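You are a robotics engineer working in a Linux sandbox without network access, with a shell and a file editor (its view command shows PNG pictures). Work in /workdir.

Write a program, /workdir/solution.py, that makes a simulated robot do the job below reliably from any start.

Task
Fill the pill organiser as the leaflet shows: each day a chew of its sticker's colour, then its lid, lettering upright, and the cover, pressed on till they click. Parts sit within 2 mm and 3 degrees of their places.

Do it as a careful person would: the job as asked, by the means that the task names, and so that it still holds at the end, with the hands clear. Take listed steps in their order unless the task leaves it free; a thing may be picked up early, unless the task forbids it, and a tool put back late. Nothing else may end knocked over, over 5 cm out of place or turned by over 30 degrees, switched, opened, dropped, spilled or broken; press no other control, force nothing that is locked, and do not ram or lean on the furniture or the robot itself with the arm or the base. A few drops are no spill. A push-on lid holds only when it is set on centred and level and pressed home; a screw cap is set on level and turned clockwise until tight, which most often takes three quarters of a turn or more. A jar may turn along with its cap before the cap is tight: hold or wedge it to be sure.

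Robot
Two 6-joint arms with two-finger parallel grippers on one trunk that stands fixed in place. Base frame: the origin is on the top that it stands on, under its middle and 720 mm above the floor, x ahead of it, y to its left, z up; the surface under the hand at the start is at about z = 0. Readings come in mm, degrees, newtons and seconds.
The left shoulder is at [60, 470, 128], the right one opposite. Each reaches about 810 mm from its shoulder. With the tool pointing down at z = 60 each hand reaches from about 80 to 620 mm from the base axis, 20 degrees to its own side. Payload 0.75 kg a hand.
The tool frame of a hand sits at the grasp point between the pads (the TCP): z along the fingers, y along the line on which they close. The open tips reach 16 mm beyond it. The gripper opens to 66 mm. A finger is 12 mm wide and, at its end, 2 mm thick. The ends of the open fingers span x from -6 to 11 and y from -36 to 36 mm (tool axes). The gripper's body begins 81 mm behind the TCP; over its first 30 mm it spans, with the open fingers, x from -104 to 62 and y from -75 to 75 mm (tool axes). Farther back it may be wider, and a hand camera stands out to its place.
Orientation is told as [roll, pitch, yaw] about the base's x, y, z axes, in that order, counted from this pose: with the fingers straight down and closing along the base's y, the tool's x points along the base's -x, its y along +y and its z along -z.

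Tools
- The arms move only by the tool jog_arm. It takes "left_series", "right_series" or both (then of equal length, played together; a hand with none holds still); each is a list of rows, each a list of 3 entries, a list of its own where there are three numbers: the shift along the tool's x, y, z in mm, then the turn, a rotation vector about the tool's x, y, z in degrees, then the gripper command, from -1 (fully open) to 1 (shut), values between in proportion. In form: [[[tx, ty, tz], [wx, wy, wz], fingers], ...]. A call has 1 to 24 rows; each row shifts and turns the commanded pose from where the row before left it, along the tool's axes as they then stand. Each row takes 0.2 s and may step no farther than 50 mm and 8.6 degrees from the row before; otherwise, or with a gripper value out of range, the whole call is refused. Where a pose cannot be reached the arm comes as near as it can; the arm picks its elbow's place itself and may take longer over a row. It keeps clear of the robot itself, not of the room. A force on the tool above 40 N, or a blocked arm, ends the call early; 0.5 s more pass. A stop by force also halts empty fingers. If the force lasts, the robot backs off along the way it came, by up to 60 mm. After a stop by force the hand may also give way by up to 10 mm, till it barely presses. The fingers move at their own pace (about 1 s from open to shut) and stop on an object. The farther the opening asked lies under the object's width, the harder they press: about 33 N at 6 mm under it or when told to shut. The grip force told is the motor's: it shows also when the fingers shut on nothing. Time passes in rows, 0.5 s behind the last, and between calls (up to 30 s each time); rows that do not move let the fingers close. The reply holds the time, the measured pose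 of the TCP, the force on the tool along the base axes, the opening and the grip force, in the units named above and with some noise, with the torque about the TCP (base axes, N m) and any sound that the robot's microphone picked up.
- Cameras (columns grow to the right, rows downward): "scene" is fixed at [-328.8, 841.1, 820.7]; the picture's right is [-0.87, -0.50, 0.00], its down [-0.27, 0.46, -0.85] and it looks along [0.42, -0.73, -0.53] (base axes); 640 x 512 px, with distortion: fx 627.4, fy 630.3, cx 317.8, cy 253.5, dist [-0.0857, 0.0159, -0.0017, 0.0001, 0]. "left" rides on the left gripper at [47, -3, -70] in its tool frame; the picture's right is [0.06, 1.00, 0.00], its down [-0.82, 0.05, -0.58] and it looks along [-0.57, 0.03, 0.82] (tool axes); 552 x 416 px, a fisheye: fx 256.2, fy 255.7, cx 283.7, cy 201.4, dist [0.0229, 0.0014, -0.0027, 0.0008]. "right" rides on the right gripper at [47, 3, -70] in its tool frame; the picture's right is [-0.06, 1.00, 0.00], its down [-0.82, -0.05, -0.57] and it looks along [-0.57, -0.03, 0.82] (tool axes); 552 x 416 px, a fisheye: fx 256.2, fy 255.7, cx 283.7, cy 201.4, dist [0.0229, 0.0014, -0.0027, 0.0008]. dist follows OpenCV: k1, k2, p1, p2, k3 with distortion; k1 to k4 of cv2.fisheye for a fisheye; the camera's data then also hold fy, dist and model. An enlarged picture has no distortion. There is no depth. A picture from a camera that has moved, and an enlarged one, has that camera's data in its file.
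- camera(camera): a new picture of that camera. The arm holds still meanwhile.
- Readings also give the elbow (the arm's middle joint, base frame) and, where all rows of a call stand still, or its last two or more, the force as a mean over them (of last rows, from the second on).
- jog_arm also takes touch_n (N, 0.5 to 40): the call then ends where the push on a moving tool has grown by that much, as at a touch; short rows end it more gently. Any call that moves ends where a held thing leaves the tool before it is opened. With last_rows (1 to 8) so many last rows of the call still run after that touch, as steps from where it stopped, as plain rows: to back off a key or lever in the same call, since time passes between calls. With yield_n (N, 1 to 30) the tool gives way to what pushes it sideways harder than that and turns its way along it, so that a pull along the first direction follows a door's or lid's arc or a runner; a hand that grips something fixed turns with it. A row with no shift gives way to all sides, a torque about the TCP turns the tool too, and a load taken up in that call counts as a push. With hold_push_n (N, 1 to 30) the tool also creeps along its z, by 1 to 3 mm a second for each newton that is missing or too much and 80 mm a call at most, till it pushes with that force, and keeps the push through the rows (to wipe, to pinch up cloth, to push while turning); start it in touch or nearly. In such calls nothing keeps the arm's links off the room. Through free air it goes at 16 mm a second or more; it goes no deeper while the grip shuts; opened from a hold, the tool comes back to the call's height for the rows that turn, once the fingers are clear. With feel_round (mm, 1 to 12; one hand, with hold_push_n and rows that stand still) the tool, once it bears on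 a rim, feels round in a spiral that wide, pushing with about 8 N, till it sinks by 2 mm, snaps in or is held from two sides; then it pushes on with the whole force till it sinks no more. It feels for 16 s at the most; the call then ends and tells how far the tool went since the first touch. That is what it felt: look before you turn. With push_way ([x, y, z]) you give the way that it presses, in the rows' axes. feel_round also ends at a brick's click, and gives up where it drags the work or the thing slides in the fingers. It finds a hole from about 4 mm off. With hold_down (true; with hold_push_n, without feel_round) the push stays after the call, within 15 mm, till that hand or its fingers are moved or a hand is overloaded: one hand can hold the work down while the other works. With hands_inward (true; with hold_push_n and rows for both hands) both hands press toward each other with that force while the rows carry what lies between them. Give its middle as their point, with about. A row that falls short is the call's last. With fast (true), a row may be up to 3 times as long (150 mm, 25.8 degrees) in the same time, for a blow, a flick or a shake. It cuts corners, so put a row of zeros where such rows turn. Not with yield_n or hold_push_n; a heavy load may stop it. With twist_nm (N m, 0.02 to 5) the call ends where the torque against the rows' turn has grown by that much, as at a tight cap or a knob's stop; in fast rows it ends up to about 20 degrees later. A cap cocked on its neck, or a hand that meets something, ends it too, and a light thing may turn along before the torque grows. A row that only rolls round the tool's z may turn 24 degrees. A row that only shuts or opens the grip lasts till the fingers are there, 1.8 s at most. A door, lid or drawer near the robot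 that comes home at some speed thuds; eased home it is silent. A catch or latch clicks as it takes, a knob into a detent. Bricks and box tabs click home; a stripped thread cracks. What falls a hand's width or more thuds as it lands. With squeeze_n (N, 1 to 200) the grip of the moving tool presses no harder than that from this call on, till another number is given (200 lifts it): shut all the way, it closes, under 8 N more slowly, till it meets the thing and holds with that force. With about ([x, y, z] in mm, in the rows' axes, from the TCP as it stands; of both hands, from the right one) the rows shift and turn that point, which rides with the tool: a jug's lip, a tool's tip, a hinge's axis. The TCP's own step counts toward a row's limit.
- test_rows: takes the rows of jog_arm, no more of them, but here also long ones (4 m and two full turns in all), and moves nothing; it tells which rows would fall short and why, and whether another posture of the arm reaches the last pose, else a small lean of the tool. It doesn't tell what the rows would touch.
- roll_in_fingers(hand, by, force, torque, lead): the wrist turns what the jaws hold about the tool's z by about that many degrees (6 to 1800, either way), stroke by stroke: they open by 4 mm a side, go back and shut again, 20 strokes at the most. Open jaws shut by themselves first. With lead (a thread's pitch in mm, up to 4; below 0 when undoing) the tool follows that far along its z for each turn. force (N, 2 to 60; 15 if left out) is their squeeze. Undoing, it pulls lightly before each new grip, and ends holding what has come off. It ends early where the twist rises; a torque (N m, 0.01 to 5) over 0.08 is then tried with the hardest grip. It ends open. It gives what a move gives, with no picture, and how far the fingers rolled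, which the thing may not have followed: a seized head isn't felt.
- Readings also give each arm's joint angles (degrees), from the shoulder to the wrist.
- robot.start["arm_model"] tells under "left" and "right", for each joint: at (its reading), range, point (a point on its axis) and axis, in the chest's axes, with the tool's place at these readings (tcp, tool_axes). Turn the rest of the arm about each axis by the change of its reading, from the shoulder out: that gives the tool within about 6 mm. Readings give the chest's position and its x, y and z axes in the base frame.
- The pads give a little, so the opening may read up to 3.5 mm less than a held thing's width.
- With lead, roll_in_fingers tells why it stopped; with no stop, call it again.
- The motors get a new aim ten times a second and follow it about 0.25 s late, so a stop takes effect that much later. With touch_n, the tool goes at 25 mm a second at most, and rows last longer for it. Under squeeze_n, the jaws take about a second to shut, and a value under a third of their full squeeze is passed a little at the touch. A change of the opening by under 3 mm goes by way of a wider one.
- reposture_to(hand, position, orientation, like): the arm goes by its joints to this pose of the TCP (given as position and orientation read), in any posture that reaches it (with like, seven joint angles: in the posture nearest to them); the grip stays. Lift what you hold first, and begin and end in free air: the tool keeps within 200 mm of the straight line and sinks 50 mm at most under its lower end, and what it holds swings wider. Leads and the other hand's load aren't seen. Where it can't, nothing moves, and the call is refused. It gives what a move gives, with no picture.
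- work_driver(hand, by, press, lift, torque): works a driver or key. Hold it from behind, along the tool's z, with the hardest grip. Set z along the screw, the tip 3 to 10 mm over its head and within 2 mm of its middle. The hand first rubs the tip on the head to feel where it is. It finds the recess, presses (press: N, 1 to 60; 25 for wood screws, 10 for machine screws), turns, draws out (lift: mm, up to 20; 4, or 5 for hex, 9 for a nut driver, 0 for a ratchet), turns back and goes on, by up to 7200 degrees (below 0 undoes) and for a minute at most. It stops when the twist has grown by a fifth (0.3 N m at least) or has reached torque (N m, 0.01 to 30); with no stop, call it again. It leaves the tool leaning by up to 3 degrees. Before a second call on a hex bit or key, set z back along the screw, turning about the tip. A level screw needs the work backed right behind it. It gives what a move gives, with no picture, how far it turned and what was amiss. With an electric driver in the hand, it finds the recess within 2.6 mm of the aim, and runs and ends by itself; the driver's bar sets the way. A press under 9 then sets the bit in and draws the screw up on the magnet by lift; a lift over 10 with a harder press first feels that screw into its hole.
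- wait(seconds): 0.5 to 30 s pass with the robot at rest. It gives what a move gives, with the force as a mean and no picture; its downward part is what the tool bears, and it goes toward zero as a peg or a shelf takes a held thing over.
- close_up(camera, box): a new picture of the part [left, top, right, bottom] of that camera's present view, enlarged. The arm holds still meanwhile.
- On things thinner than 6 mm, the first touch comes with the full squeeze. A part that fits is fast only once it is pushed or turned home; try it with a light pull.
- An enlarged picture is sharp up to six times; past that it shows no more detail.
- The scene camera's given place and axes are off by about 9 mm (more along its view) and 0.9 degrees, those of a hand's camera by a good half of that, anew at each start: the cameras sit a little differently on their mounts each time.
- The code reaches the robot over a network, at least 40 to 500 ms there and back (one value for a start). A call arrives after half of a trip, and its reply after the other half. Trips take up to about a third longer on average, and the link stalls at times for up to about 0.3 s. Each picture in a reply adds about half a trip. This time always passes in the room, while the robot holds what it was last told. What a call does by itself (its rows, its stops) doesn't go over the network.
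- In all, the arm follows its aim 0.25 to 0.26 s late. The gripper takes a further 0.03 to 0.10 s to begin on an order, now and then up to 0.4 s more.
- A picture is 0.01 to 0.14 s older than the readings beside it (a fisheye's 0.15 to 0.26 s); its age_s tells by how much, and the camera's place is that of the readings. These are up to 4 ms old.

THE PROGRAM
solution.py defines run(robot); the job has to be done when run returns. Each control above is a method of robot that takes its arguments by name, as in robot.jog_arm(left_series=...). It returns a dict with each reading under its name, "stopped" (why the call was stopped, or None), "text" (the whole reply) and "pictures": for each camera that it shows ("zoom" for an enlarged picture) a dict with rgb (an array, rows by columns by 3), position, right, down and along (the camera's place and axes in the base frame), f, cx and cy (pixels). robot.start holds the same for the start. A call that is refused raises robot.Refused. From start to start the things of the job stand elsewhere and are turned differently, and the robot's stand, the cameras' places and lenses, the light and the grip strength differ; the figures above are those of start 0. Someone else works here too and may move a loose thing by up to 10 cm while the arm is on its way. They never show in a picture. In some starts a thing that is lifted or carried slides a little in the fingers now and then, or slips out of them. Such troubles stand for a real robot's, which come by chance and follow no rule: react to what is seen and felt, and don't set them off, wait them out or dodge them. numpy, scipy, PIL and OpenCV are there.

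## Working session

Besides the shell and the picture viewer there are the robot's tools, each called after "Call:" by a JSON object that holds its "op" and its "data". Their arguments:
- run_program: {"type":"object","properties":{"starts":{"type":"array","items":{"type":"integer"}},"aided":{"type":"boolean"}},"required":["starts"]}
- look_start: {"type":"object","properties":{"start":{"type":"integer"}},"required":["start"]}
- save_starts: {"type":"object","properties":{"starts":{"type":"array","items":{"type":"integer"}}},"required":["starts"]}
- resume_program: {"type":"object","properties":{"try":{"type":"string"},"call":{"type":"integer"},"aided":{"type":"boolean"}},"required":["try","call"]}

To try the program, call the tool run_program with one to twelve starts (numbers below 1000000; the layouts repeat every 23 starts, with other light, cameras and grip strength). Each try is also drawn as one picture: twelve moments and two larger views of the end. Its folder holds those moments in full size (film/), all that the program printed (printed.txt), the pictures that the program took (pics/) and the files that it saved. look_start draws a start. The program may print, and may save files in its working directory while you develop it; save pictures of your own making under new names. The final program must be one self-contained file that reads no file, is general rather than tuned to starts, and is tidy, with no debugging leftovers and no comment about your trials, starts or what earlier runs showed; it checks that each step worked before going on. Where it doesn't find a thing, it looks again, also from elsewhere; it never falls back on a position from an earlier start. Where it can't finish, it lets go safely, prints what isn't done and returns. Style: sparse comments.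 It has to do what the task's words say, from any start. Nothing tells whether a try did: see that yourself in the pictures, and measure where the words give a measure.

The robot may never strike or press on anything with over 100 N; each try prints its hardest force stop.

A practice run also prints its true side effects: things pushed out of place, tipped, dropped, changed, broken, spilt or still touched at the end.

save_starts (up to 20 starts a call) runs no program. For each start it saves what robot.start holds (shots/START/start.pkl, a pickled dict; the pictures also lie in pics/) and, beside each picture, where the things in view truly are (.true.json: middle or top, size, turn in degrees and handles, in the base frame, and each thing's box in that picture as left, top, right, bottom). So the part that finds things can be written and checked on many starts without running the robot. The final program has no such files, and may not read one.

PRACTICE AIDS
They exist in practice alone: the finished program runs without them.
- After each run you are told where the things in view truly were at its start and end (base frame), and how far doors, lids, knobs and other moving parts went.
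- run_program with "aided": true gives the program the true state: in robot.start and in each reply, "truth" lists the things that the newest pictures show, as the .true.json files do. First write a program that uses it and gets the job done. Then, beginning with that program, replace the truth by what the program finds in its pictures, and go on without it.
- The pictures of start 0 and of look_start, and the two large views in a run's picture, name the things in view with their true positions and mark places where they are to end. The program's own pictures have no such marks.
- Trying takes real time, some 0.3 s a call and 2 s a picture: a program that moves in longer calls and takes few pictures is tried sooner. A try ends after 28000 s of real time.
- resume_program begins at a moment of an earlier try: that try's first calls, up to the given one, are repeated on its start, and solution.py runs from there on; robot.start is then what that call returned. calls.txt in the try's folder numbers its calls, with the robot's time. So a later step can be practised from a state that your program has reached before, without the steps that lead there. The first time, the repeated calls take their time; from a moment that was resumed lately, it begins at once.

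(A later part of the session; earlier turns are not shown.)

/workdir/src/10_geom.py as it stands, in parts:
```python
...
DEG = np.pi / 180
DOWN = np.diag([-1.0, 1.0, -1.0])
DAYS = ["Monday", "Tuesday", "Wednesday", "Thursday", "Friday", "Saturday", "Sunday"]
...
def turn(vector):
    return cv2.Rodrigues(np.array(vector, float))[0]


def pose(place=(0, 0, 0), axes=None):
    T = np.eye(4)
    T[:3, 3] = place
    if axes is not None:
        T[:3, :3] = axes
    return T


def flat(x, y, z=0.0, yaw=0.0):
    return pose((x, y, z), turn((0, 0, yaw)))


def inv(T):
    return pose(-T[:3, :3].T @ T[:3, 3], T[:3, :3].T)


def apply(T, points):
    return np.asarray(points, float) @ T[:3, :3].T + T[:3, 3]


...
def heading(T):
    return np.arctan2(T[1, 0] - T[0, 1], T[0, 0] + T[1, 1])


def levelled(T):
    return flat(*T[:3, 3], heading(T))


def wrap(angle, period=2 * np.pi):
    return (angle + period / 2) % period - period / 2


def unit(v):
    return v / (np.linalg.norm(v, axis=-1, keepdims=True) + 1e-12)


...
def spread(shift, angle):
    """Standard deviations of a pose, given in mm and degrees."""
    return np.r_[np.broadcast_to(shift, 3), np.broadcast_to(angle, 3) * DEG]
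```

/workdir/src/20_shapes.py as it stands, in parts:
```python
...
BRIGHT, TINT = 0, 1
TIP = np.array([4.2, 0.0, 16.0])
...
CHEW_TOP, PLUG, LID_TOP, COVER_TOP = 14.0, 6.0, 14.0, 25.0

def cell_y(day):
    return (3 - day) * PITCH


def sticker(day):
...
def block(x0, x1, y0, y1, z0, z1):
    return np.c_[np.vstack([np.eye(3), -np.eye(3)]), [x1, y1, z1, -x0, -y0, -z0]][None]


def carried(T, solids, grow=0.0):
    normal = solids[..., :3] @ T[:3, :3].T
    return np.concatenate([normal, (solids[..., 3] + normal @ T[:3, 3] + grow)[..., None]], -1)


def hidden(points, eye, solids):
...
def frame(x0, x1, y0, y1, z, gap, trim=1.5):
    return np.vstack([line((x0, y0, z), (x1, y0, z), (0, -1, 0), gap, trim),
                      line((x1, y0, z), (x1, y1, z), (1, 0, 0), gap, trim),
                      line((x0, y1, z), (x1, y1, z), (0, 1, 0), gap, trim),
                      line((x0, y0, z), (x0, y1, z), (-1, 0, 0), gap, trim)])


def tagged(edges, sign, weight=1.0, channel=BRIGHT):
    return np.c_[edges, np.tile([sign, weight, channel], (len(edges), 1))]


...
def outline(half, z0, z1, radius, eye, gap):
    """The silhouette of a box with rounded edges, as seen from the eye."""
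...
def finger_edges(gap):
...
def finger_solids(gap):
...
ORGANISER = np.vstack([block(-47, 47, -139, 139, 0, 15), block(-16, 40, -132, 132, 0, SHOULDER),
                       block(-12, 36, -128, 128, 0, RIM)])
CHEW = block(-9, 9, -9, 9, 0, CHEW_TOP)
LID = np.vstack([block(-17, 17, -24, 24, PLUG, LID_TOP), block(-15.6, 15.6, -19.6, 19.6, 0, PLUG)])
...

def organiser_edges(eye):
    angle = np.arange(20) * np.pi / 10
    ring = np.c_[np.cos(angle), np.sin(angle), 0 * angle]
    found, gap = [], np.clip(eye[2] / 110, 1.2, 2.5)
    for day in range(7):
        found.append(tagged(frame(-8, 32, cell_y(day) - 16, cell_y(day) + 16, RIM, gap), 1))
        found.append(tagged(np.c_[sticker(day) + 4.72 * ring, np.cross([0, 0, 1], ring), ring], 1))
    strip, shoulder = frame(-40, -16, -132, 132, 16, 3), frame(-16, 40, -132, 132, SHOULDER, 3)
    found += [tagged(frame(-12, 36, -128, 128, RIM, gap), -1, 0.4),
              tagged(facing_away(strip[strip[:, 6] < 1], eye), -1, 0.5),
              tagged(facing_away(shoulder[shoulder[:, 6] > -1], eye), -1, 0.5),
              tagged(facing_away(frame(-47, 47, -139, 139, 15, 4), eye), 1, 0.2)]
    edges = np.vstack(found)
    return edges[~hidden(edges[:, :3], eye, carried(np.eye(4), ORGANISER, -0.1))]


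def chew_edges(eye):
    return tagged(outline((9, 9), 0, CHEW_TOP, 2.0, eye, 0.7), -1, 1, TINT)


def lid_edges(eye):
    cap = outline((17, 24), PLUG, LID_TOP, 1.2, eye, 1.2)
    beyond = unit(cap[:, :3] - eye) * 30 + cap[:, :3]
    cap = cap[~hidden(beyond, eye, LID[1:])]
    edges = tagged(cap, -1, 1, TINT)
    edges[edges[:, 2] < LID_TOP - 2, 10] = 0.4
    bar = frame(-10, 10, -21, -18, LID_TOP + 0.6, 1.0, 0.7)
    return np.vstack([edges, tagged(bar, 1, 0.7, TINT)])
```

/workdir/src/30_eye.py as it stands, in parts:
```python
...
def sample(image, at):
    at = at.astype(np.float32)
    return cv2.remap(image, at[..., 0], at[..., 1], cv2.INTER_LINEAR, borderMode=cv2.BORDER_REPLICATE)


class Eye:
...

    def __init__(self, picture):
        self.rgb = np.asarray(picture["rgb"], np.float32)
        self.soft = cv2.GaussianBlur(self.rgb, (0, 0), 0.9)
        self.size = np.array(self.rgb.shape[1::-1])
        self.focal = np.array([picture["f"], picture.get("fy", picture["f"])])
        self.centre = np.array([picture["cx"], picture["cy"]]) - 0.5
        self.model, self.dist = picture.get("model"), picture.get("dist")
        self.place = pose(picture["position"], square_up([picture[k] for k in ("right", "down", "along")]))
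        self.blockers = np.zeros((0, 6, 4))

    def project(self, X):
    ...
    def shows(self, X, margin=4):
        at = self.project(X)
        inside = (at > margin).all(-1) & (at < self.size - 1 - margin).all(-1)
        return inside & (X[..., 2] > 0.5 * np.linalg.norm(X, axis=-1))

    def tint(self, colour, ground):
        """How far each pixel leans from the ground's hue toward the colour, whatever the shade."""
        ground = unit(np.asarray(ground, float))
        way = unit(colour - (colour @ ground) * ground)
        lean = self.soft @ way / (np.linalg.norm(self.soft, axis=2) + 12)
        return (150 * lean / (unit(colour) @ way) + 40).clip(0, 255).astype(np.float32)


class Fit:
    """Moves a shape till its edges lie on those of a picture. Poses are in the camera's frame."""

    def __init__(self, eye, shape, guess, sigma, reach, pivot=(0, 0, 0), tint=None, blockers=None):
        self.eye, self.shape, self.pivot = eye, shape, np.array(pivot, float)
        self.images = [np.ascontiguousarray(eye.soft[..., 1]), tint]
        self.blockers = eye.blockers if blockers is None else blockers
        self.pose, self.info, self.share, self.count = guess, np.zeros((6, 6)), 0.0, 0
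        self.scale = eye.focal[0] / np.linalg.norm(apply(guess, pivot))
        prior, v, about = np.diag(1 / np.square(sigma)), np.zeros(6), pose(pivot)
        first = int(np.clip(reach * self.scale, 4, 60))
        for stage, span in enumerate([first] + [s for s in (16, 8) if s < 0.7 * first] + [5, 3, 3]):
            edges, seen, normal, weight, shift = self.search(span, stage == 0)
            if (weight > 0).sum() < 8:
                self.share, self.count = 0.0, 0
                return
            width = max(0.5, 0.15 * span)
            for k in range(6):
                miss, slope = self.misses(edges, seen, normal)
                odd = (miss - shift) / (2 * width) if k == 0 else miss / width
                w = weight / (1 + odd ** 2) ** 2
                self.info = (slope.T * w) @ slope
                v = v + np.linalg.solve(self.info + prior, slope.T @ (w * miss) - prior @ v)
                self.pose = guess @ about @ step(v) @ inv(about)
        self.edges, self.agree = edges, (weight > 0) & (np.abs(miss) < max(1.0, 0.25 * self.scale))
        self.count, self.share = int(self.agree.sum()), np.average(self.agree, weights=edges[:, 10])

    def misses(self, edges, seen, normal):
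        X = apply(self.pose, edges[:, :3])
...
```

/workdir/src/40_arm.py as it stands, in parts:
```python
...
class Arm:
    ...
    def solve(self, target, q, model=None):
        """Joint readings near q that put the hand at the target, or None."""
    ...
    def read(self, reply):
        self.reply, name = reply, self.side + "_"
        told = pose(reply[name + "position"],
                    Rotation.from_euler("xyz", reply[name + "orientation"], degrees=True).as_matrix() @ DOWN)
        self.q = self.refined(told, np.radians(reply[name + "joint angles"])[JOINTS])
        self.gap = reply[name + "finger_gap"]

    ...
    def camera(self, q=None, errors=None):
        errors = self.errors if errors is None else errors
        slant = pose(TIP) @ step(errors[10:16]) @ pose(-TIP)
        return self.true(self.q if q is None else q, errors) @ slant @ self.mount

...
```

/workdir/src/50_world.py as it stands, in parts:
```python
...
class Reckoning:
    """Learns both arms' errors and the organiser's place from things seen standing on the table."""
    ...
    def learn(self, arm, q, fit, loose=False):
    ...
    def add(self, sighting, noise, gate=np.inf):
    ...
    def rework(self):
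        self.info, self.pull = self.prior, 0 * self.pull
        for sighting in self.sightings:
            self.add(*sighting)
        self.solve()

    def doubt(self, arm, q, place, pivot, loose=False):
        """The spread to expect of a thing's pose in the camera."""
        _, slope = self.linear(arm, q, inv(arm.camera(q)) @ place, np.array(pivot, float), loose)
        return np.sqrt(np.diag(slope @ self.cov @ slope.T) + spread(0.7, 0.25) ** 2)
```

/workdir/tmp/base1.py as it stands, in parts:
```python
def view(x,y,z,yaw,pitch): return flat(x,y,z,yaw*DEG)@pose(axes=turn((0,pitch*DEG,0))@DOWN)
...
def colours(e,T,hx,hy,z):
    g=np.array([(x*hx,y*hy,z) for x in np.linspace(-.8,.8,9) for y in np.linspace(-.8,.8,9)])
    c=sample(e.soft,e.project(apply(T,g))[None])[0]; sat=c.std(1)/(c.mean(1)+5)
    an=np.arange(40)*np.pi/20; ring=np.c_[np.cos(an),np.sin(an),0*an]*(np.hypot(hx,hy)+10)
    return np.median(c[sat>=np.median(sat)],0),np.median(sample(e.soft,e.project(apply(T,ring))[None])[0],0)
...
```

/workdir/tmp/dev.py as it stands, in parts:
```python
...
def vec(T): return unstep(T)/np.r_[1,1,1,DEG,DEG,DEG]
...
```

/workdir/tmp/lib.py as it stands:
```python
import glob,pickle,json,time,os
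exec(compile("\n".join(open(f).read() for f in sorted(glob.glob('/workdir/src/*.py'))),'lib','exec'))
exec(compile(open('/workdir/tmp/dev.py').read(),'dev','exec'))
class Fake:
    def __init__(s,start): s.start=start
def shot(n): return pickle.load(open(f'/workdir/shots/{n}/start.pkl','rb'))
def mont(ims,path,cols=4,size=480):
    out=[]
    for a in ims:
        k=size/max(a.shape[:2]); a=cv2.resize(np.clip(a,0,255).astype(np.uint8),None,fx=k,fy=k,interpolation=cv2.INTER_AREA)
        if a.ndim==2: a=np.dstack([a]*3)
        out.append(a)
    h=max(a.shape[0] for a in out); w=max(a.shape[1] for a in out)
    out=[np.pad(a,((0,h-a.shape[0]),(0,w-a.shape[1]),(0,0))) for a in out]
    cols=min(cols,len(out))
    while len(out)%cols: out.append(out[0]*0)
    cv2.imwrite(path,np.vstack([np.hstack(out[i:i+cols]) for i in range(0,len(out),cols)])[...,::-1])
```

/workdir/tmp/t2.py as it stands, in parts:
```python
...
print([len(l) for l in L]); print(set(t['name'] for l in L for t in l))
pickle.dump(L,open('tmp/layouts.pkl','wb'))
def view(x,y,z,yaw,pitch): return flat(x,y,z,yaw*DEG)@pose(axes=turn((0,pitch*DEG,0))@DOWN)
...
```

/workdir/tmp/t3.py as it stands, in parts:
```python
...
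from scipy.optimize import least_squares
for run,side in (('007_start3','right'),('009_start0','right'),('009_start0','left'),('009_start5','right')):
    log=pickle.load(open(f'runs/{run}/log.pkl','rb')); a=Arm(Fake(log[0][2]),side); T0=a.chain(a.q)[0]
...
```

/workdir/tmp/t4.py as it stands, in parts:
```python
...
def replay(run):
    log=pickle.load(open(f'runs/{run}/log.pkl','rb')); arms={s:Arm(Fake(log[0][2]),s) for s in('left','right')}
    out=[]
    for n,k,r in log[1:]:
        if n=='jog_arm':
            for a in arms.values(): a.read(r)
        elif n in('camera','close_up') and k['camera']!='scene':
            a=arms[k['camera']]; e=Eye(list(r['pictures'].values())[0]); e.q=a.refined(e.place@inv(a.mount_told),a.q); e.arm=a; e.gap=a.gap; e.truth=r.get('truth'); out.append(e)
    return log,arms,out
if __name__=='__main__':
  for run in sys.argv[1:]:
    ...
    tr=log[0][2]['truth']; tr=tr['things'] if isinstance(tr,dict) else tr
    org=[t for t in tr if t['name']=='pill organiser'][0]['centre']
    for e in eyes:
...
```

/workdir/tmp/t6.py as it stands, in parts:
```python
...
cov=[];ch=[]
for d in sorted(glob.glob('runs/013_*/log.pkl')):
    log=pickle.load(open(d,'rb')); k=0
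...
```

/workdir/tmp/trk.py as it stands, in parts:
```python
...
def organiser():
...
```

View /workdir/tmp/a.png

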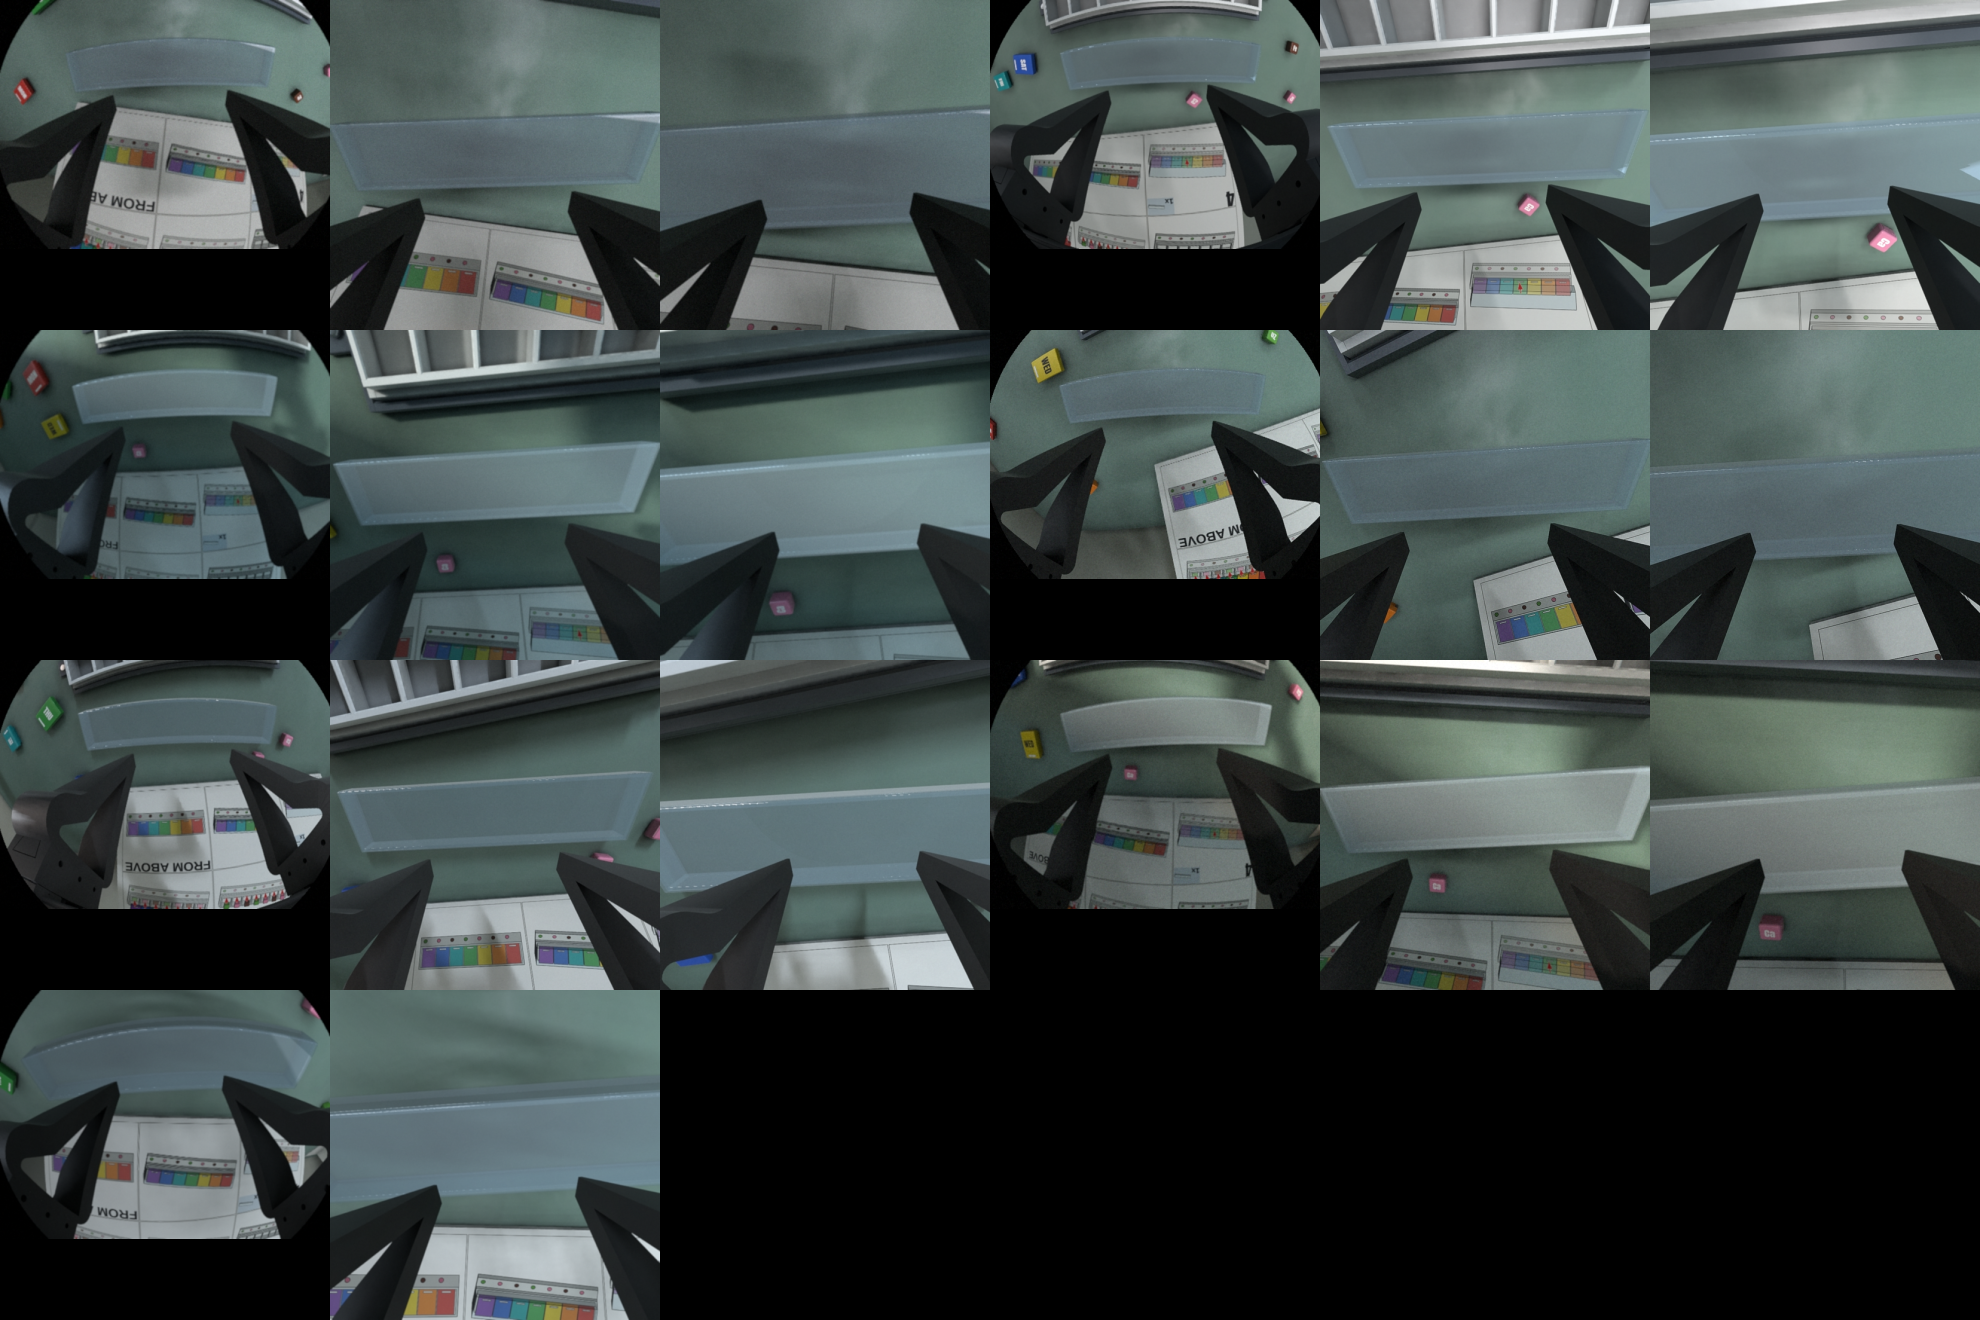

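View /workdir/tmp/b.png

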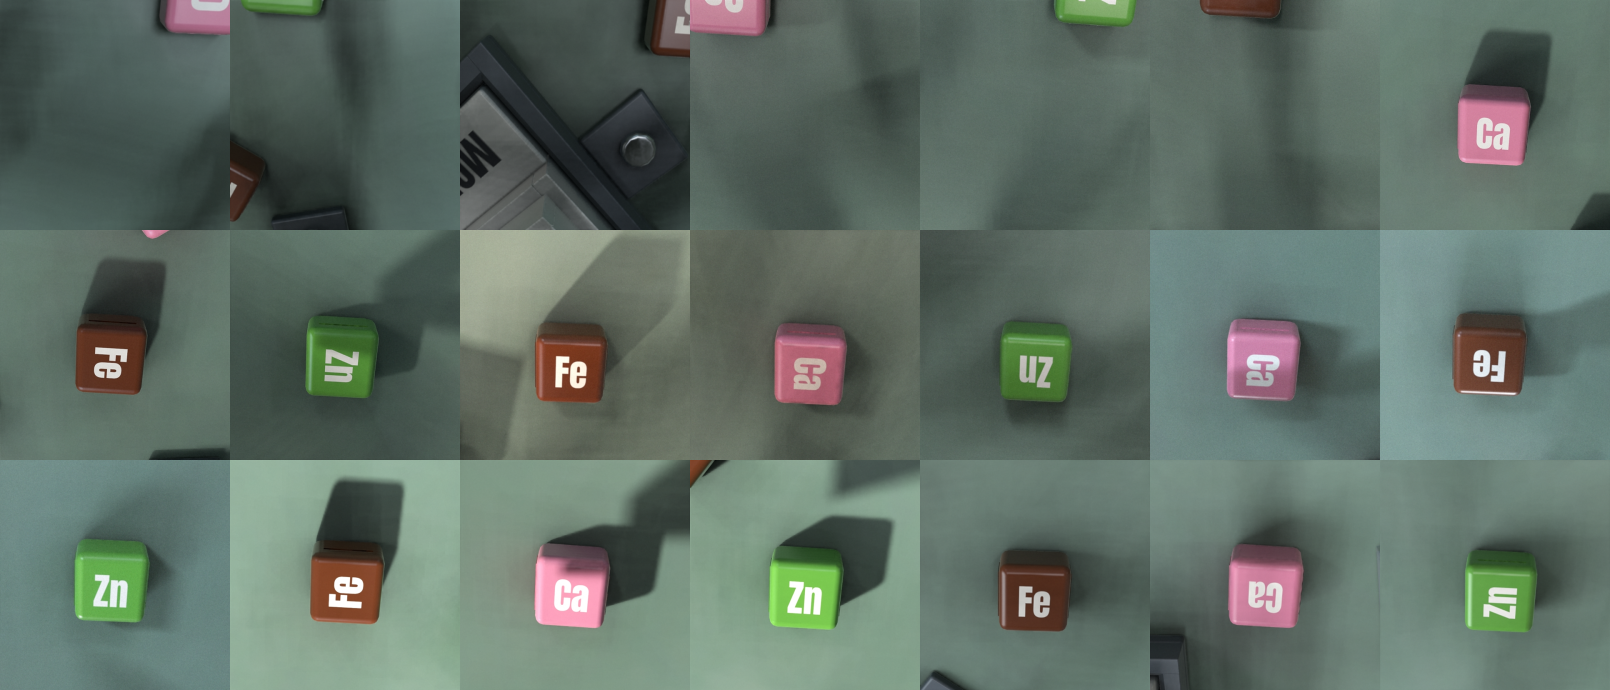

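```bash
cd /workdir && python3 - <<'E'
p='src/30_eye.py'; s=open(p).read()
s=s.replace("self.images = [np.ascontiguousarray(eye.soft[..., 1]), tint]","self.images = [eye.grey, tint]")
s=s.replace("        self.size = np.array","        self.grey = self.soft.mean(2)\n        self.size = np.array")
s=s.replace("self.pose, self.info, self.share, self.count = guess, np.zeros((6, 6)), 0.0, 0","self.pose, self.info, self.share, self.count, self.score = guess, np.zeros((6, 6)), 0.0, 0, 0")
s=s.replace("                self.share, self.count = 0.0, 0\n","")
s=s.replace("np.average(self.agree, weights=edges[:, 10])\n","np.average(self.agree, weights=edges[:, 10])\n        self.score = (self.agree - 0.4) @ edges[:, 10]\n")
open(p,'w').write(s)
E
cat > tmp/t7.py <<'E'
exec(open('/workdir/tmp/t4.py').read().split("if __name__")[0])
L=pickle.load(open('tmp/layouts.pkl','rb'))
def prep(run):
    log,arms,eyes=replay(run); n=int(run.split('start')[1]); things=L[n%23]
    tags=[r.get('tag','survey') for k,_,r in log[1:] if k in('camera','close_up')]
    org=[t for t in things if t['name']=='pill organiser'][0]['centre']
    for a in arms.values():
        f=max([Fit(a.lens,lambda _:finger_edges(66),inv(a.mount)@pose((0,0,dz)),spread(5,.2),9,TIP) for dz in(-8,0,8)],key=lambda f:f.share); a.mount=inv(f.pose)
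    W=Reckoning(list(arms.values()),flat(org[0],org[1])); info=[]
    for e,t in zip(eyes,tags):
        e.tag=t; a=e.arm; e.blockers=carried(inv(a.mount),finger_solids(e.gap),.7)
    for e in sorted(eyes,key=lambda e:e.arm.side!='right'):
        a=e.arm
        if e.model is None or e.tag!='survey': continue
        d=W.doubt(a,e.q,W.organiser,(0,0,20)); g=inv(a.camera(e.q))@W.organiser
        f=Fit(e,organiser_edges,g,d*2,min(30,4*np.linalg.norm(d[:2])),(0,0,20))
        if d[1]>8:
            fs=[Fit(e,organiser_edges,f.pose@pose((0,y,0)),d*2,10,(0,0,20)) for y in(-36,0,36)]; f=max(fs,key=lambda f:f.score); info.append([int(x.score) for x in fs])
        ok=f.share>.6 and f.count>150 and W.learn(a,e.q,f); info.append(round(float(f.share),2) if ok else 'x'); e.org=f if ok else None
    W.rework()
    for e in eyes: e.place=e.arm.camera(e.q)
    shift=W.organiser@inv(flat(*org[:2]))
    return arms,eyes,W,things,shift,info
RUNS=[d.split('/')[1] for d in sorted(glob.glob('runs/013_*/log.pkl'))]+['009_start0','009_start5']
if __name__=='__main__':
  S={}
  for run in RUNS:
    arms,eyes,W,things,shift,info=prep(run); print(run,vec(shift)[[0,1,5]],info)
    white={}
    for e in eyes:
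        if getattr(e,'org',None) is not None:
            P=np.array([(-19.5,y,16) for y in np.linspace(-125,125,40)]+[(-37.5,y,16) for y in np.linspace(-125,125,40)]); X=apply(e.org.pose,P); X=X[e.shows(X)&~hidden(X,np.zeros(3),np.vstack([e.blockers,carried(e.org.pose,ORGANISER,-.5)]))]
            if len(X)>10: white.setdefault(e.arm.side,[]).append(np.median(sample(e.soft,e.project(X)[None])[0],0))
    white={k:np.median(unit(np.array(v)),0)*3**.5 for k,v in white.items()}; print('  ',white)
    for e in eyes:
        if e.tag!='survey' or e.model is None: continue
        for t in things:
            if t['name'] in('pill organiser','leaflet','price ticket','lane divider'): continue
            T=inv(e.place)@shift@flat(*t['centre'][:2],0,t['yaw']*DEG); hx,hy,z=np.array(t['size'])/[2,2,1]
            for name,g in((t['name'],np.array([(x*hx,y*hy,z-1) for x in np.linspace(-.8,.8,7) for y in np.linspace(-.8,.8,7)])),('table',np.array([(x*(hx+14),y*(hy+14),0) for x in(-1,0,1) for y in(-1,0,1) if x or y]))):
                X=apply(T,g)
                if not e.shows(X,10).all() or hidden(X,np.zeros(3),e.blockers).any() or np.linalg.norm(X[0])>480: continue
                c=sample(e.soft,e.project(X)[None])[0]/white[e.arm.side]
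                if name!='table' and 'cover' not in name: sat=(c.max(1)-c.min(1))/(c.max(1)+8); c=c[sat>=np.percentile(sat,60)]
                S.setdefault(name,[]).append(np.median(c,0))
  im=np.full((900,900,3),255,np.uint8)
  for k,v in S.items():
    v=np.array(v); hsv=cv2.cvtColor((v[None]/255).astype(np.float32),cv2.COLOR_RGB2HSV)[0]; h0=np.degrees(np.angle(np.exp(1j*np.radians(hsv[:,0])).mean())); h=h0+wrap(hsv[:,0]-h0,360)
    print(f'{k:16s}',len(v),'hue',np.percentile(h,[2,10,50,90,98]).round(),'sat',np.percentile(hsv[:,1],[2,10,50,90,98]),'rgb',np.median(v,0).round())
    for c,(H,Sa,_) in zip(v,hsv): cv2.circle(im,(int(450+430*Sa*np.cos(H*DEG)),int(450-430*Sa*np.sin(H*DEG))),3 if 'lid' in k or k=='table' else 5,(np.median(v,0)[::-1]*1.3).clip(0,255).tolist(),-1 if 'chew' not in k else 1)
  cv2.imwrite('tmp/a.png',im)
E
python3 tmp/t7.py 2>&1 | grep -v Warn
```

```text
013_start1 [-3.12  1.73 -0.49] [[309, 397, 307], 0.94, 0.9, 0.83, 0.96, 0.63, 0.81, 0.67, [127, 183, 139], 0.93, 0.81, 0.86, 0.78, 'x', 0.75]
   {'left': array([0.99, 1.01, 1.  ], dtype=float32), 'right': array([1., 1., 1.], dtype=float32)}
013_start12 [-2.82  0.56 -0.29] [[313, 415, 329], 0.95, 0.95, 0.89, 0.97, 0.79, 0.95, 0.92, [144, 199, 164], 0.97, 0.96, 0.87, 0.96, 0.81, 0.97]
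   {'left': array([1., 1., 1.], dtype=float32), 'right': array([0.98, 1.  , 1.02], dtype=float32)}
013_start2 [ 1.07 -1.83  0.51] [[308, 414, 316], 0.93, 0.76, 0.82, 0.79, 'x', 0.68, 0.71, [186, 264, 234], 0.97, 0.97, 0.9, 0.99, 0.84, 0.96]
   {'left': array([1.  , 1.01, 0.99], dtype=float32), 'right': array([0.96, 1.02, 1.02], dtype=float32)}
013_start21 [-2.19  1.5  -0.05] [[336, 440, 330], 0.96, 0.95, 0.93, 0.98, 0.93, 'x', 0.96, [308, 412, 314], 0.93, 0.87, 0.96, 0.92, 0.63, 0.8]
   {'left': array([1.05, 0.99, 0.96], dtype=float32), 'right': array([1.01, 1.  , 0.99], dtype=float32)}
013_start3 [-0.47 -1.16 -0.18] [[330, 426, 340], 0.96, 0.95, 0.95, 0.89, 'x', 0.92, 0.86, [131, 202, 157], 0.88, 0.88, 0.93, 0.78, 0.68, 0.73]
   {'left': array([0.94, 1.  , 1.05], dtype=float32), 'right': array([0.94, 1.  , 1.06], dtype=float32)}
013_start4 [ 5.49 -1.41  0.37] [[422, 341, 263], 0.95, 0.86, 0.91, 0.92, 0.71, 0.88, 0.83, [135, 189, 174], 0.91, 0.85, 0.9, 0.91, 0.67, 0.93]
   {'left': array([1.  , 1.01, 0.99], dtype=float32), 'right': array([1.03, 1.01, 0.96], dtype=float32)}
013_start8 [-0.37  0.83 -0.28] [[300, 398, 280], 0.93, 0.82, 0.92, 0.89, 0.62, 0.77, 'x', [210, 281, 228], 0.94, 0.91, 0.9, 0.9, 0.71, 0.88]
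   {'left': array([0.98, 1.  , 1.01], dtype=float32), 'right': array([0.94, 1.  , 1.05], dtype=float32)}
009_start0 [5.95 0.89 0.23] [[403, 323, 217], 0.96, 0.9, 0.91, 0.92, 0.7, 0.92, 0.8, [189, 270, 186], 0.92, 0.98, 0.95, 0.96, 0.96, 0.79]
   {'left': array([0.93, 1.02, 1.05], dtype=float32), 'right': array([0.92, 1.  , 1.07], dtype=float32)}
009_start5 [ 2.61  0.89 -0.49] [[320, 422, 331], 0.97, 0.9, 0.97, 0.97, 0.93, 1.0, 0.98, [112, 172, 143], 0.98, 0.98, 0.87, 0.89, 0.95, 0.71]
   {'left': array([0.97, 1.  , 1.03], dtype=float32), 'right': array([0.97, 1.  , 1.03], dtype=float32)}
iron chew        94 hue [11. 13. 17. 20. 21.] sat [0.18 0.29 0.39 0.48 0.52] rgb [95. 67. 57.]
table            454 hue [ 85. 131. 147. 165. 178.] sat [0.09 0.11 0.14 0.18 0.26] rgb [ 94. 109. 101.]
calcium chew     150 hue [-42. -25. -19. -15. -13.] sat [0.25 0.29 0.33 0.37 0.38] rgb [183. 122. 140.]
zinc chew        89 hue [ 96. 101. 103. 107. 112.] sat [0.31 0.35 0.44 0.48 0.51] rgb [ 99. 147.  82.]
tuesday lid      25 hue [20. 23. 25. 29. 30.] sat [0.52 0.71 0.77 0.81 0.83] rgb [149.  84.  33.]
organiser cover  18 hue [-311. -220. -170. -166. -165.] sat [0.08 0.1  0.14 0.2  0.22] rgb [ 95. 113. 115.]
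friday lid       32 hue [-181. -180. -179. -178. -178.] sat [0.41 0.56 0.72 0.76 0.77] rgb [ 38. 134. 135.]
saturday lid     33 hue [-139. -139. -138. -135. -133.] sat [0.39 0.49 0.68 0.73 0.76] rgb [ 42.  70. 133.]
thursday lid     36 hue [116. 123. 125. 134. 135.] sat [0.32 0.39 0.55 0.6  0.63] rgb [ 59. 121.  64.]
monday lid       29 hue [-1.  2.  3.  4.  4.] sat [0.53 0.57 0.67 0.74 0.75] rgb [126.  46.  41.]
wednesday lid    29 hue [47. 48. 50. 59. 59.] sat [0.57 0.63 0.75 0.79 0.81] rgb [157. 138.  40.]
sunday lid       30 hue [-90. -89. -87. -83. -81.] sat [0.32 0.35 0.49 0.56 0.57] rgb [102.  69. 127.]
```

View /workdir/tmp/a.png

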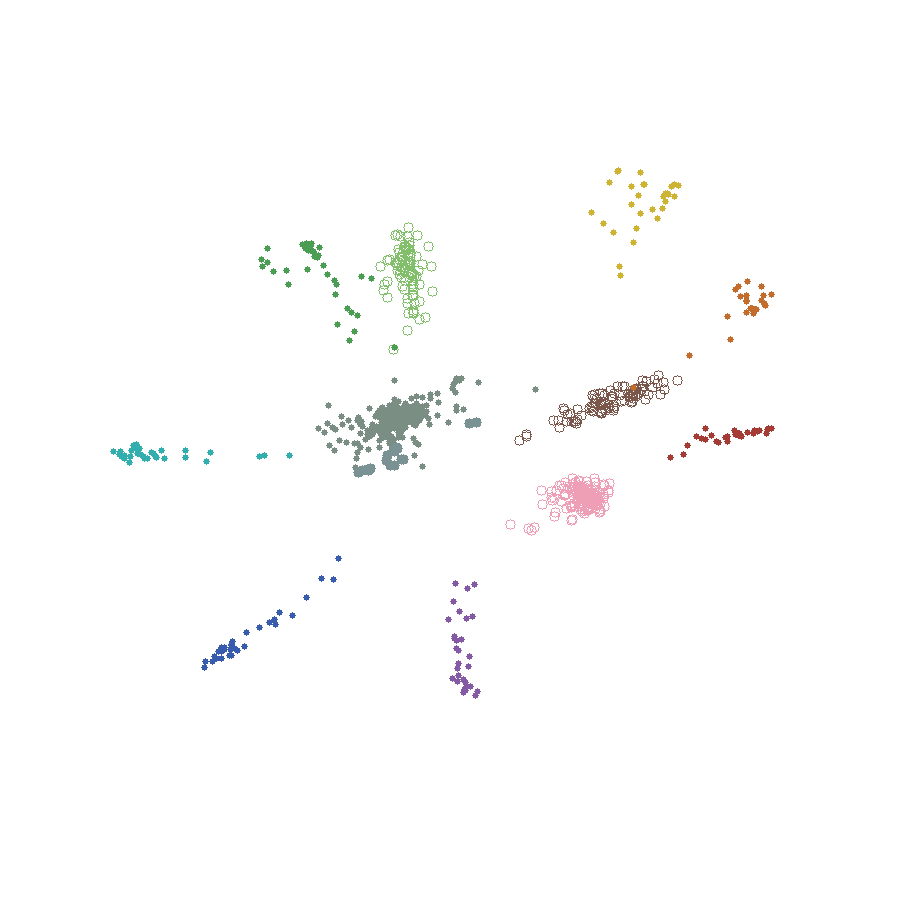

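```bash
cd /workdir && python3 - <<'E'
p='src/20_shapes.py'; s=open(p).read()
a=s.index("def chew_edges")
s=s[:a]+'''def chew_edges(eye):
    rim = outline((9, 9), 0, CHEW_TOP, 2.0, eye, 0.6)
    edges = tagged(rim, -1, 1, TINT)
    edges[edges[:, 2] < 2, 10] = 0.4
    return edges


def lid_edges(eye):
    cap = outline((17, 24), PLUG, LID_TOP, 1.2, eye, 1.0)
    near = frame(-16.4, 16.4, -23.4, 23.4, LID_TOP - 0.2, 1.0, 2.5)
    near = near[((eye - near[:, :3]) * near[:, 6:9]).sum(1) > 0]
    bar = frame(-BAR[0], BAR[0], BAR[1], BAR[2], BAR[3], 0.8, 0.6)
    return np.vstack([tagged(cap[cap[:, 2] > PLUG + 1.3], -1, 1, TINT), tagged(near, -1, 0.15), tagged(bar, 1, 0.8, TINT)])


def cover_edges(eye):
    edges = tagged(outline((28, 132), 0, COVER_TOP, 0.5, eye, 1.5), -1, 1, TINT)
    edges[edges[:, 2] < 2, 10] = 0.4
    return edges


def corners(half, top, margin=0.0):
    return np.array(list(itertools.product((-1, 1), (-1, 1), (0, 1)))) * [half[0] + margin, half[1] + margin, top]


def patch(x, y, z, count=9):
    return np.array(list(itertools.product(np.linspace(*x, count), np.linspace(*y, count), [z])))


class Kind:
    """A sort of part: its shape, its looks and how it is held."""

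    def __init__(self, name, half, top, solid, edges, turns, hues, yaws, depth, opening, squeeze, lean):
        self.name, self.half, self.top, self.solid, self.edges = name, np.array(half), top, solid, edges
        self.turns, self.hues, self.yaws, self.depth = turns, hues, yaws, depth
        self.opening, self.squeeze, self.lean = opening, squeeze, lean
        self.width, self.pivot = 2 * half[1 if yaws[0] == 0 else 0], np.array([0, 0, top - 2])

    def grasp(self, yaw, tilt):
        """The hand's pose in the part's frame."""
        return flat(0, 0, self.top - self.depth, yaw * DEG) @ pose(axes=turn((0, tilt * DEG, 0)) @ DOWN) @ pose(-TIP)


CHEW = Kind("chew", (9, 9), CHEW_TOP, block(-9, 9, -9, 9, 0, CHEW_TOP), chew_edges, 4,
            {"pink": 340, "brown": 17, "green": 103}, (0, 90, 180, 270), 4.5, 34, 4.5, 15)
LID = Kind("lid", (17, 24), LID_TOP, np.vstack([block(-17, 17, -24, 24, PLUG, LID_TOP),
                                                block(-15.6, 15.6, -19.6, 19.6, 0, PLUG)]), lid_edges, 1,
           dict(zip(DAYS, (2, 25, 51, 126, 181, 222, 273))), (0, 180), 5.5, 63, 25, 25)
COVER = Kind("cover", (28, 132), COVER_TOP, block(-28, 28, -132, 132, 0, COVER_TOP), cover_edges, 2,
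             {}, (90, 270), 12, 66, 30, 30)
'''
a=s.index("CHEW = block"); b=s.index("\n\ndef organiser_edges")
s=s[:a]+s[b:]
s=s.replace("25.0\n\n\ndef cell_y","25.0\nBAR = (9.35, -20.9, -17.5, 14.4)\n\n\ndef cell_y")
open(p,'w').write(s)

p='src/30_eye.py'; s=open(p).read()
a=s.index("    def tint("); b=s.index("class Fit")
s=s[:a]+'''    def colours(self, points):
        """The colours at these points of the room, and whether each is in view."""
        X = apply(inv(self.place), np.reshape(points, (-1, 3)))
        at = self.project(X)
        seen = self.shows(X)
        if self.model == "fisheye":
            seen &= np.hypot(*(at - self.centre).T) < 268
        seen[seen] = ~hidden(X[seen], np.zeros(3), self.blockers)
        shape = np.shape(points)[:-1]
        rgb = sample(self.soft, at.reshape(-1, shape[-1], 2))
        return rgb.reshape(*shape, 3), seen.reshape(shape)

    def tint(self, colour, ground):
        """How far each pixel leans from the ground's hue toward the colour, whatever the shade."""
        ground = unit(np.asarray(ground, float))
        way = unit(colour - (colour @ ground) * ground)
        lean = self.soft @ way / (np.linalg.norm(self.soft, axis=2) + 12)
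        return (150 * lean / (unit(colour) @ way) + 40).clip(0, 255).astype(np.float32)

    def haze(self, inside, outside):
        """The mix of colours that best tells the one set of samples from the other."""
        inside, outside = np.log(inside + 10), np.log(outside + 10)
        step_in = np.median(inside, 0) - np.median(outside, 0)
        way = np.linalg.solve(np.cov(inside.T) + np.cov(outside.T) + 0.03 ** 2 * np.eye(3), step_in)
        level = (np.log(cv2.GaussianBlur(self.soft, (0, 0), 0.8) + 10) - np.median(outside, 0)) @ way
        return (110 * level / (step_in @ way + 1e-9) + 60).clip(0, 255).astype(np.float32)


'''+s[b:]
s=s.replace("""    def __init__(self, picture):
        self.rgb = np.asarray(picture["rgb"], np.float32)""","""    def __init__(self, picture, white=1.0):
        self.rgb = (picture["rgb"] / np.asarray(white)).astype(np.float32)""")
open(p,'w').write(s)
E
cat > src/35_find.py <<'E'
# ---------------------------------------------------------------- finding things

def chroma(rgb):
    """Hue as the angle and saturation as the length of a complex number."""
    r, g, b = np.moveaxis(rgb, -1, 0)
    return (r - (g + b) / 2 + 0.866j * (g - b)) / (np.max(rgb, axis=-1) + 10)


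def vivid(rgb):
    """The typical colour of the more saturated half of the samples."""
    saturation = np.abs(chroma(rgb))
    return np.median(rgb[saturation >= np.median(saturation)], 0)


def hue_name(hues, rgb, within=16):
    off = {name: abs(wrap(np.angle(chroma(rgb), deg=True) - hue, 360)) for name, hue in hues.items()}
    name = min(off, key=off.get)
    return name if off[name] < within else None


def plan_grid(centre, half, pitch, z):
    """Points of a level plane; rows run along x and columns along y."""
    half = np.broadcast_to(half, 2)
    x, y = (c + np.arange(-h, h + pitch / 2, pitch) for c, h in zip(centre, half))
    return np.stack(np.broadcast_arrays(x[:, None], y[None], float(z)), -1)


def footprint(points, place, half, margin=0.0):
    local = apply(inv(levelled(place)), points)
    return (np.abs(local[..., :2]) < np.add(half, margin)).all(-1)


def box_mean(image, weight, yaw, pitch, x, y):
    """For each place of a plan, the weighted mean over a box turned by yaw, and how much of it counted."""
    reach = int(np.hypot(np.abs(x).max(), np.abs(y).max()) / pitch + 1) * pitch
    local = apply(flat(0, 0, 0, -yaw), plan_grid((0, 0), reach, pitch, 0))
    kernel = np.prod([((high - low + pitch) / 2 - np.abs(local[..., k] - (low + high) / 2)).clip(0, pitch)
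                      for k, (low, high) in enumerate((x, y))], 0).astype(np.float32)
    total, share = (cv2.filter2D(a.astype(np.float32), -1, kernel / kernel.sum(), borderType=cv2.BORDER_CONSTANT)
                    for a in (image * weight, weight))
    return total / np.maximum(share, 1e-3), share


def peaks(scores, grid, yaws, count, apart):
    found, scores = [], np.array(scores)
    for _ in range(count):
        k, i, j = np.unravel_index(scores.argmax(), scores.shape)
        found.append((scores[k, i, j], flat(*grid[i, j, :2], 0, yaws[k])))
        scores[:, np.linalg.norm(grid - grid[i, j], axis=2) < apart] = -np.inf
    return found


def organiser_guesses(eye):
    """Places where a pale bar lies in a dark frame."""
    grid = plan_grid(apply(eye.place, (0, -60, 280))[:2], 330, 3, 18)
    rgb, seen = eye.colours(grid)
    light, yaws, scores = np.log(rgb.min(2) + 10), np.arange(0, 180, 5) * DEG, []
    for yaw in yaws:
        parts = [box_mean(light, seen, yaw, 3, x, y) for x, y in
                 (((-38, -20), (-125, 125)), ((20, 38), (-125, 125)), ((-48, -41), (-130, 130)), ((41, 48), (-130, 130)))]
        (one, a), (two, b), (rim_one, c), (rim_two, d) = parts
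        edge = np.maximum(np.minimum(one - rim_one, one - two + 0.3), np.minimum(two - rim_two, two - one + 0.3))
        scores.append((edge + 0.3 * (one + two - rim_one - rim_two)) * np.minimum.reduce([a, b, c, d]))
    return [place for _, place in peaks(scores, grid, yaws, 4, 40)]


def ground_chroma(eye):
    """The table's hue, taken from the ground below the camera."""
    rgb, seen = eye.colours(plan_grid(eye.place[:2, 3], 1.2 * eye.place[2, 3], eye.place[2, 3] / 25, 0))
    values = chroma(rgb[seen])
    near = np.abs(values[:, None] - values[None, ::5]) < 0.04
    return values[near[:, (near.sum(0) * (np.abs(values[::5]) + 0.02).clip(0, 0.12)).argmax()]].mean()


def bare(rgb, ground):
    """Whether a colour is the table's, in sun or shade."""
    tone = chroma(rgb)
    lean = np.real((tone - ground) * np.exp(-2j * np.pi / 3))
    return (lean > -0.5 * np.real(ground * np.exp(-2j * np.pi / 3))) & (np.abs(tone - ground) < 0.17)


class Part:
    def __init__(self, kind, name, place, weight=1.0):
        self.kind, self.name, self.place, self.weight = kind, name, place, weight
        self.colour = self.ground = None


def bar_side(eye, place):
    """The lid's pose with its white bar on the right side, and how plain that was."""
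    ends = []
    for side in (1, -1):
        strips = apply(place, [patch((-6 * side, 6 * side), ((y - 0.7) * side, (y + 0.7) * side), LID_TOP, 4)
                               for y in np.arange(-22, -16, 0.75)])
        rgb, _ = eye.colours(strips)
        pale = (rgb.min(2) / (rgb.max(2) + 10)).mean(1)
        ends.append(pale[1:-1].max() - pale[-1])
    return place @ flat(0, 0, 0, np.pi * (ends[1] > ends[0])), abs(ends[0] - ends[1])


def spot_parts(eye):
    """The chews and lids that a wide picture shows standing on the table."""
    height = eye.place[2, 3]
    pitch = np.clip(height / 220, 0.7, 1.5)
    grid = plan_grid(eye.place[:2, 3], 1.6 * height, pitch, 12)
    rgb, seen = eye.colours(grid)
    ground = ground_chroma(eye)
    strength, table = np.abs(chroma(rgb) - ground), bare(rgb, ground)
    labels, _ = ndimage.label(ndimage.binary_opening(ndimage.binary_fill_holes(seen & (strength > 0.19))))
    found = []
    for number, box in enumerate(ndimage.find_objects(labels), 1):
        box = tuple(slice(max(s.start - int(9 / pitch), 0), s.stop + int(9 / pitch)) for s in box)
        blob = labels[box] == number
        if not 120 < blob.sum() * pitch ** 2 < 3500 or not seen[box][ndimage.binary_dilation(blob)].all():
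            continue
        away = ndimage.distance_transform_edt(~blob) * pitch
        ring = (away > 3) & (away < 9) & seen[box]
        core = blob & (strength[box] > 0.5 * np.percentile(strength[box][blob], 80))
        (x, y), size, angle = cv2.minAreaRect(grid[box][core][:, :2].astype(np.float32))
        slant = np.hypot(*((x, y) - eye.place[:2, 3])) / height
        for kind in (CHEW, LID):
            excess = np.sort(size) - 2 * kind.half
            name = hue_name(kind.hues, vivid(rgb[box][core]))
            solid = ndimage.binary_fill_holes(core).sum() * pitch ** 2 > 0.55 * np.prod(size)
            if name and solid and ((excess > -6) & (excess < 5 + 11 * slant)).all() and table[box][ring].mean() > 0.35:
                place = flat(x, y, 0, (angle + 90 * (size[0] > size[1])) * DEG)
                place[:2, 3] += (place[:2, 3] - eye.place[:2, 3]) / height * (3 if kind is CHEW else 1)
                if kind is LID:
                    place = bar_side(eye, place)[0]
                found.append(Part(kind, name, place, table[box][ring].mean() * (300 / height) ** 2 / (1 + slant ** 2) ** 2))
    return found


def spot_cover(eyes, taken):
    """Places where the table looks hazy over the cover's size, the likeliest first."""
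    grid = plan_grid((300, 0), (400, 700), 4, COVER_TOP - 3)
    total, weight = np.zeros(grid.shape[:2]), np.zeros(grid.shape[:2])
    for eye in eyes:
        rgb, seen = eye.colours(grid)
        tone = chroma(rgb) - ground_chroma(eye)
        near = seen * (np.abs(tone) < 0.2) * (eye.place[2, 3] / np.linalg.norm(grid - eye.place[:3, 3], axis=2)) ** 4
        total += near * np.real(tone * np.exp(-1j * 265 * DEG)).clip(-0.1, 0.1)
        weight += near
    counted = (weight > 0.1) & ~footprint(grid, taken, (47, 139), 8)
    haze, yaws, scores = total / (weight + 1e-6), np.arange(0, 180, 3) * DEG, []
    for yaw in yaws:
        steps = []
        for side in (1, -1):
            for inner, outer in [((sorted((6 * side, 24 * side)), y), (sorted((34 * side, 46 * side)), y))
                                 for y in ((-125, 0), (0, 125))] + [
                                (((-22, 22), sorted((100 * side, 126 * side))), ((-22, 22), sorted((139 * side, 160 * side))))]:
                (within, a), (beyond, b) = (box_mean(haze, counted, yaw, 4, *box) for box in (inner, outer))
                steps.append((within - beyond) * (3 * np.minimum(a, b)).clip(0, 1))
        scores.append(np.mean(steps, 0) + 2 * np.min(steps, 0))
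    return [Part(COVER, "cover", place, score) for score, place in peaks(scores, grid, yaws, 2, 60) if score > 0.015]
E
cat > tmp/t8.py <<'E'
exec(open('/workdir/tmp/t7.py').read().split("if __name__")[0])
import sys
def balanced(run):
    arms,eyes,W,things,shift,info=prep(run); white={}
    for e in eyes:
        if getattr(e,'org',None) is not None:
            c,s=e.colours(apply(W.organiser,patch((-38,-21),(-125,125),16,30))); c=c[s]
            if len(c)>100: white.setdefault(e.arm.side,[]).append(np.median(c[c.min(1)>np.percentile(c.min(1),60)],0))
    white={k:np.median(unit(np.array(v)),0)*3**.5 for k,v in white.items()}
    for e in eyes: w=white[e.arm.side].astype(np.float32); e.rgb=e.rgb/w; e.soft=e.soft/w
    return arms,eyes,W,things,shift
if __name__=='__main__':
  ims=[]
  for run in RUNS:
    arms,eyes,W,things,shift=balanced(run); sv=[e for e in eyes if e.tag=='survey' and e.model]
    t=time.time(); g=[[(vec(inv(W.organiser)@p)[[0,1,5]]).round() for p in organiser_guesses(e)][:2] for e in (sv[6],sv[0])]; print(run,g,round(time.time()-t,1))
    hits={i:[] for i in range(len(things))}; false=[]; t=time.time(); flips=0
    for e in sv:
        for p in spot_parts(e):
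            P=inv(shift)@p.place; d=[np.hypot(*(P[:2,3]-x['centre'][:2])) for x in things]; i=int(np.argmin(d)); nm={'pink':'calcium','brown':'iron','green':'zinc'}.get(p.name,p.name.lower())
            if d[i]<12 and things[i]['name']==nm+' '+p.kind.name:
                dy=abs(wrap(heading(P)/DEG-things[i]['yaw'],360/p.kind.turns)); hits[i].append((d[i],p.weight,dy))
            else: false.append((p.name,P[:2,3].round().tolist(),round(p.weight,2)))
    h=[np.array(v) for v in hits.values() if v]
    print('  n',[len(hits[i]) for i,x in enumerate(things) if 'chew' in x['name'] or 'lid' in x['name']],'err',np.array([v[v[:,1].argmax(),0] for v in h]).max().round(1),'yaw',[int(v[v[:,1].argmax(),2]) for v in h],'w',min(v[:,1].sum() for v in h).round(2),round(time.time()-t,1)); print('  false',false)
    t=time.time(); c=[x for x in things if 'cover' in x['name']][0]; C=shift@flat(*c['centre'][:2],0,(c['yaw']+90)*DEG)
    print('  cover',[(vec(inv(C)@p.place)[[0,1,5]].round(),round(p.weight,3)) for p in spot_cover(sv,W.organiser)],round(time.time()-t,1))
    grid=plan_grid((300,-50),(400,650),4,0); free=np.zeros(grid.shape[:2])
    for e in sv: rgb,s=e.colours(grid); free+=s&bare(rgb,ground_chroma(e))
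    ims.append((free[::-1,::-1]>0)*100+free[::-1,::-1]*20)
  mont(ims,'tmp/a.png',3,560)
E
python3 tmp/t8.py 2>&1 | sed 's/array//g; s/np.float64//g'
```

```text
Traceback (most recent call last):
  File "/workdir/tmp/t8.py", line 1, in <module>
    exec(open('/workdir/tmp/t7.py').read().split("if __name__")[0])
    ~~~~^^^^^^^^^^^^^^^^^^^^^^^^^^^^^^^^^^^^^^^^^^^^^^^^^^^^^^^^^^^
  File "<string>", line 1
    exec(open('/workdir/tmp/t4.py').read().split("
                                                 ^
SyntaxError: unterminated string literal (detected at line 1)
```

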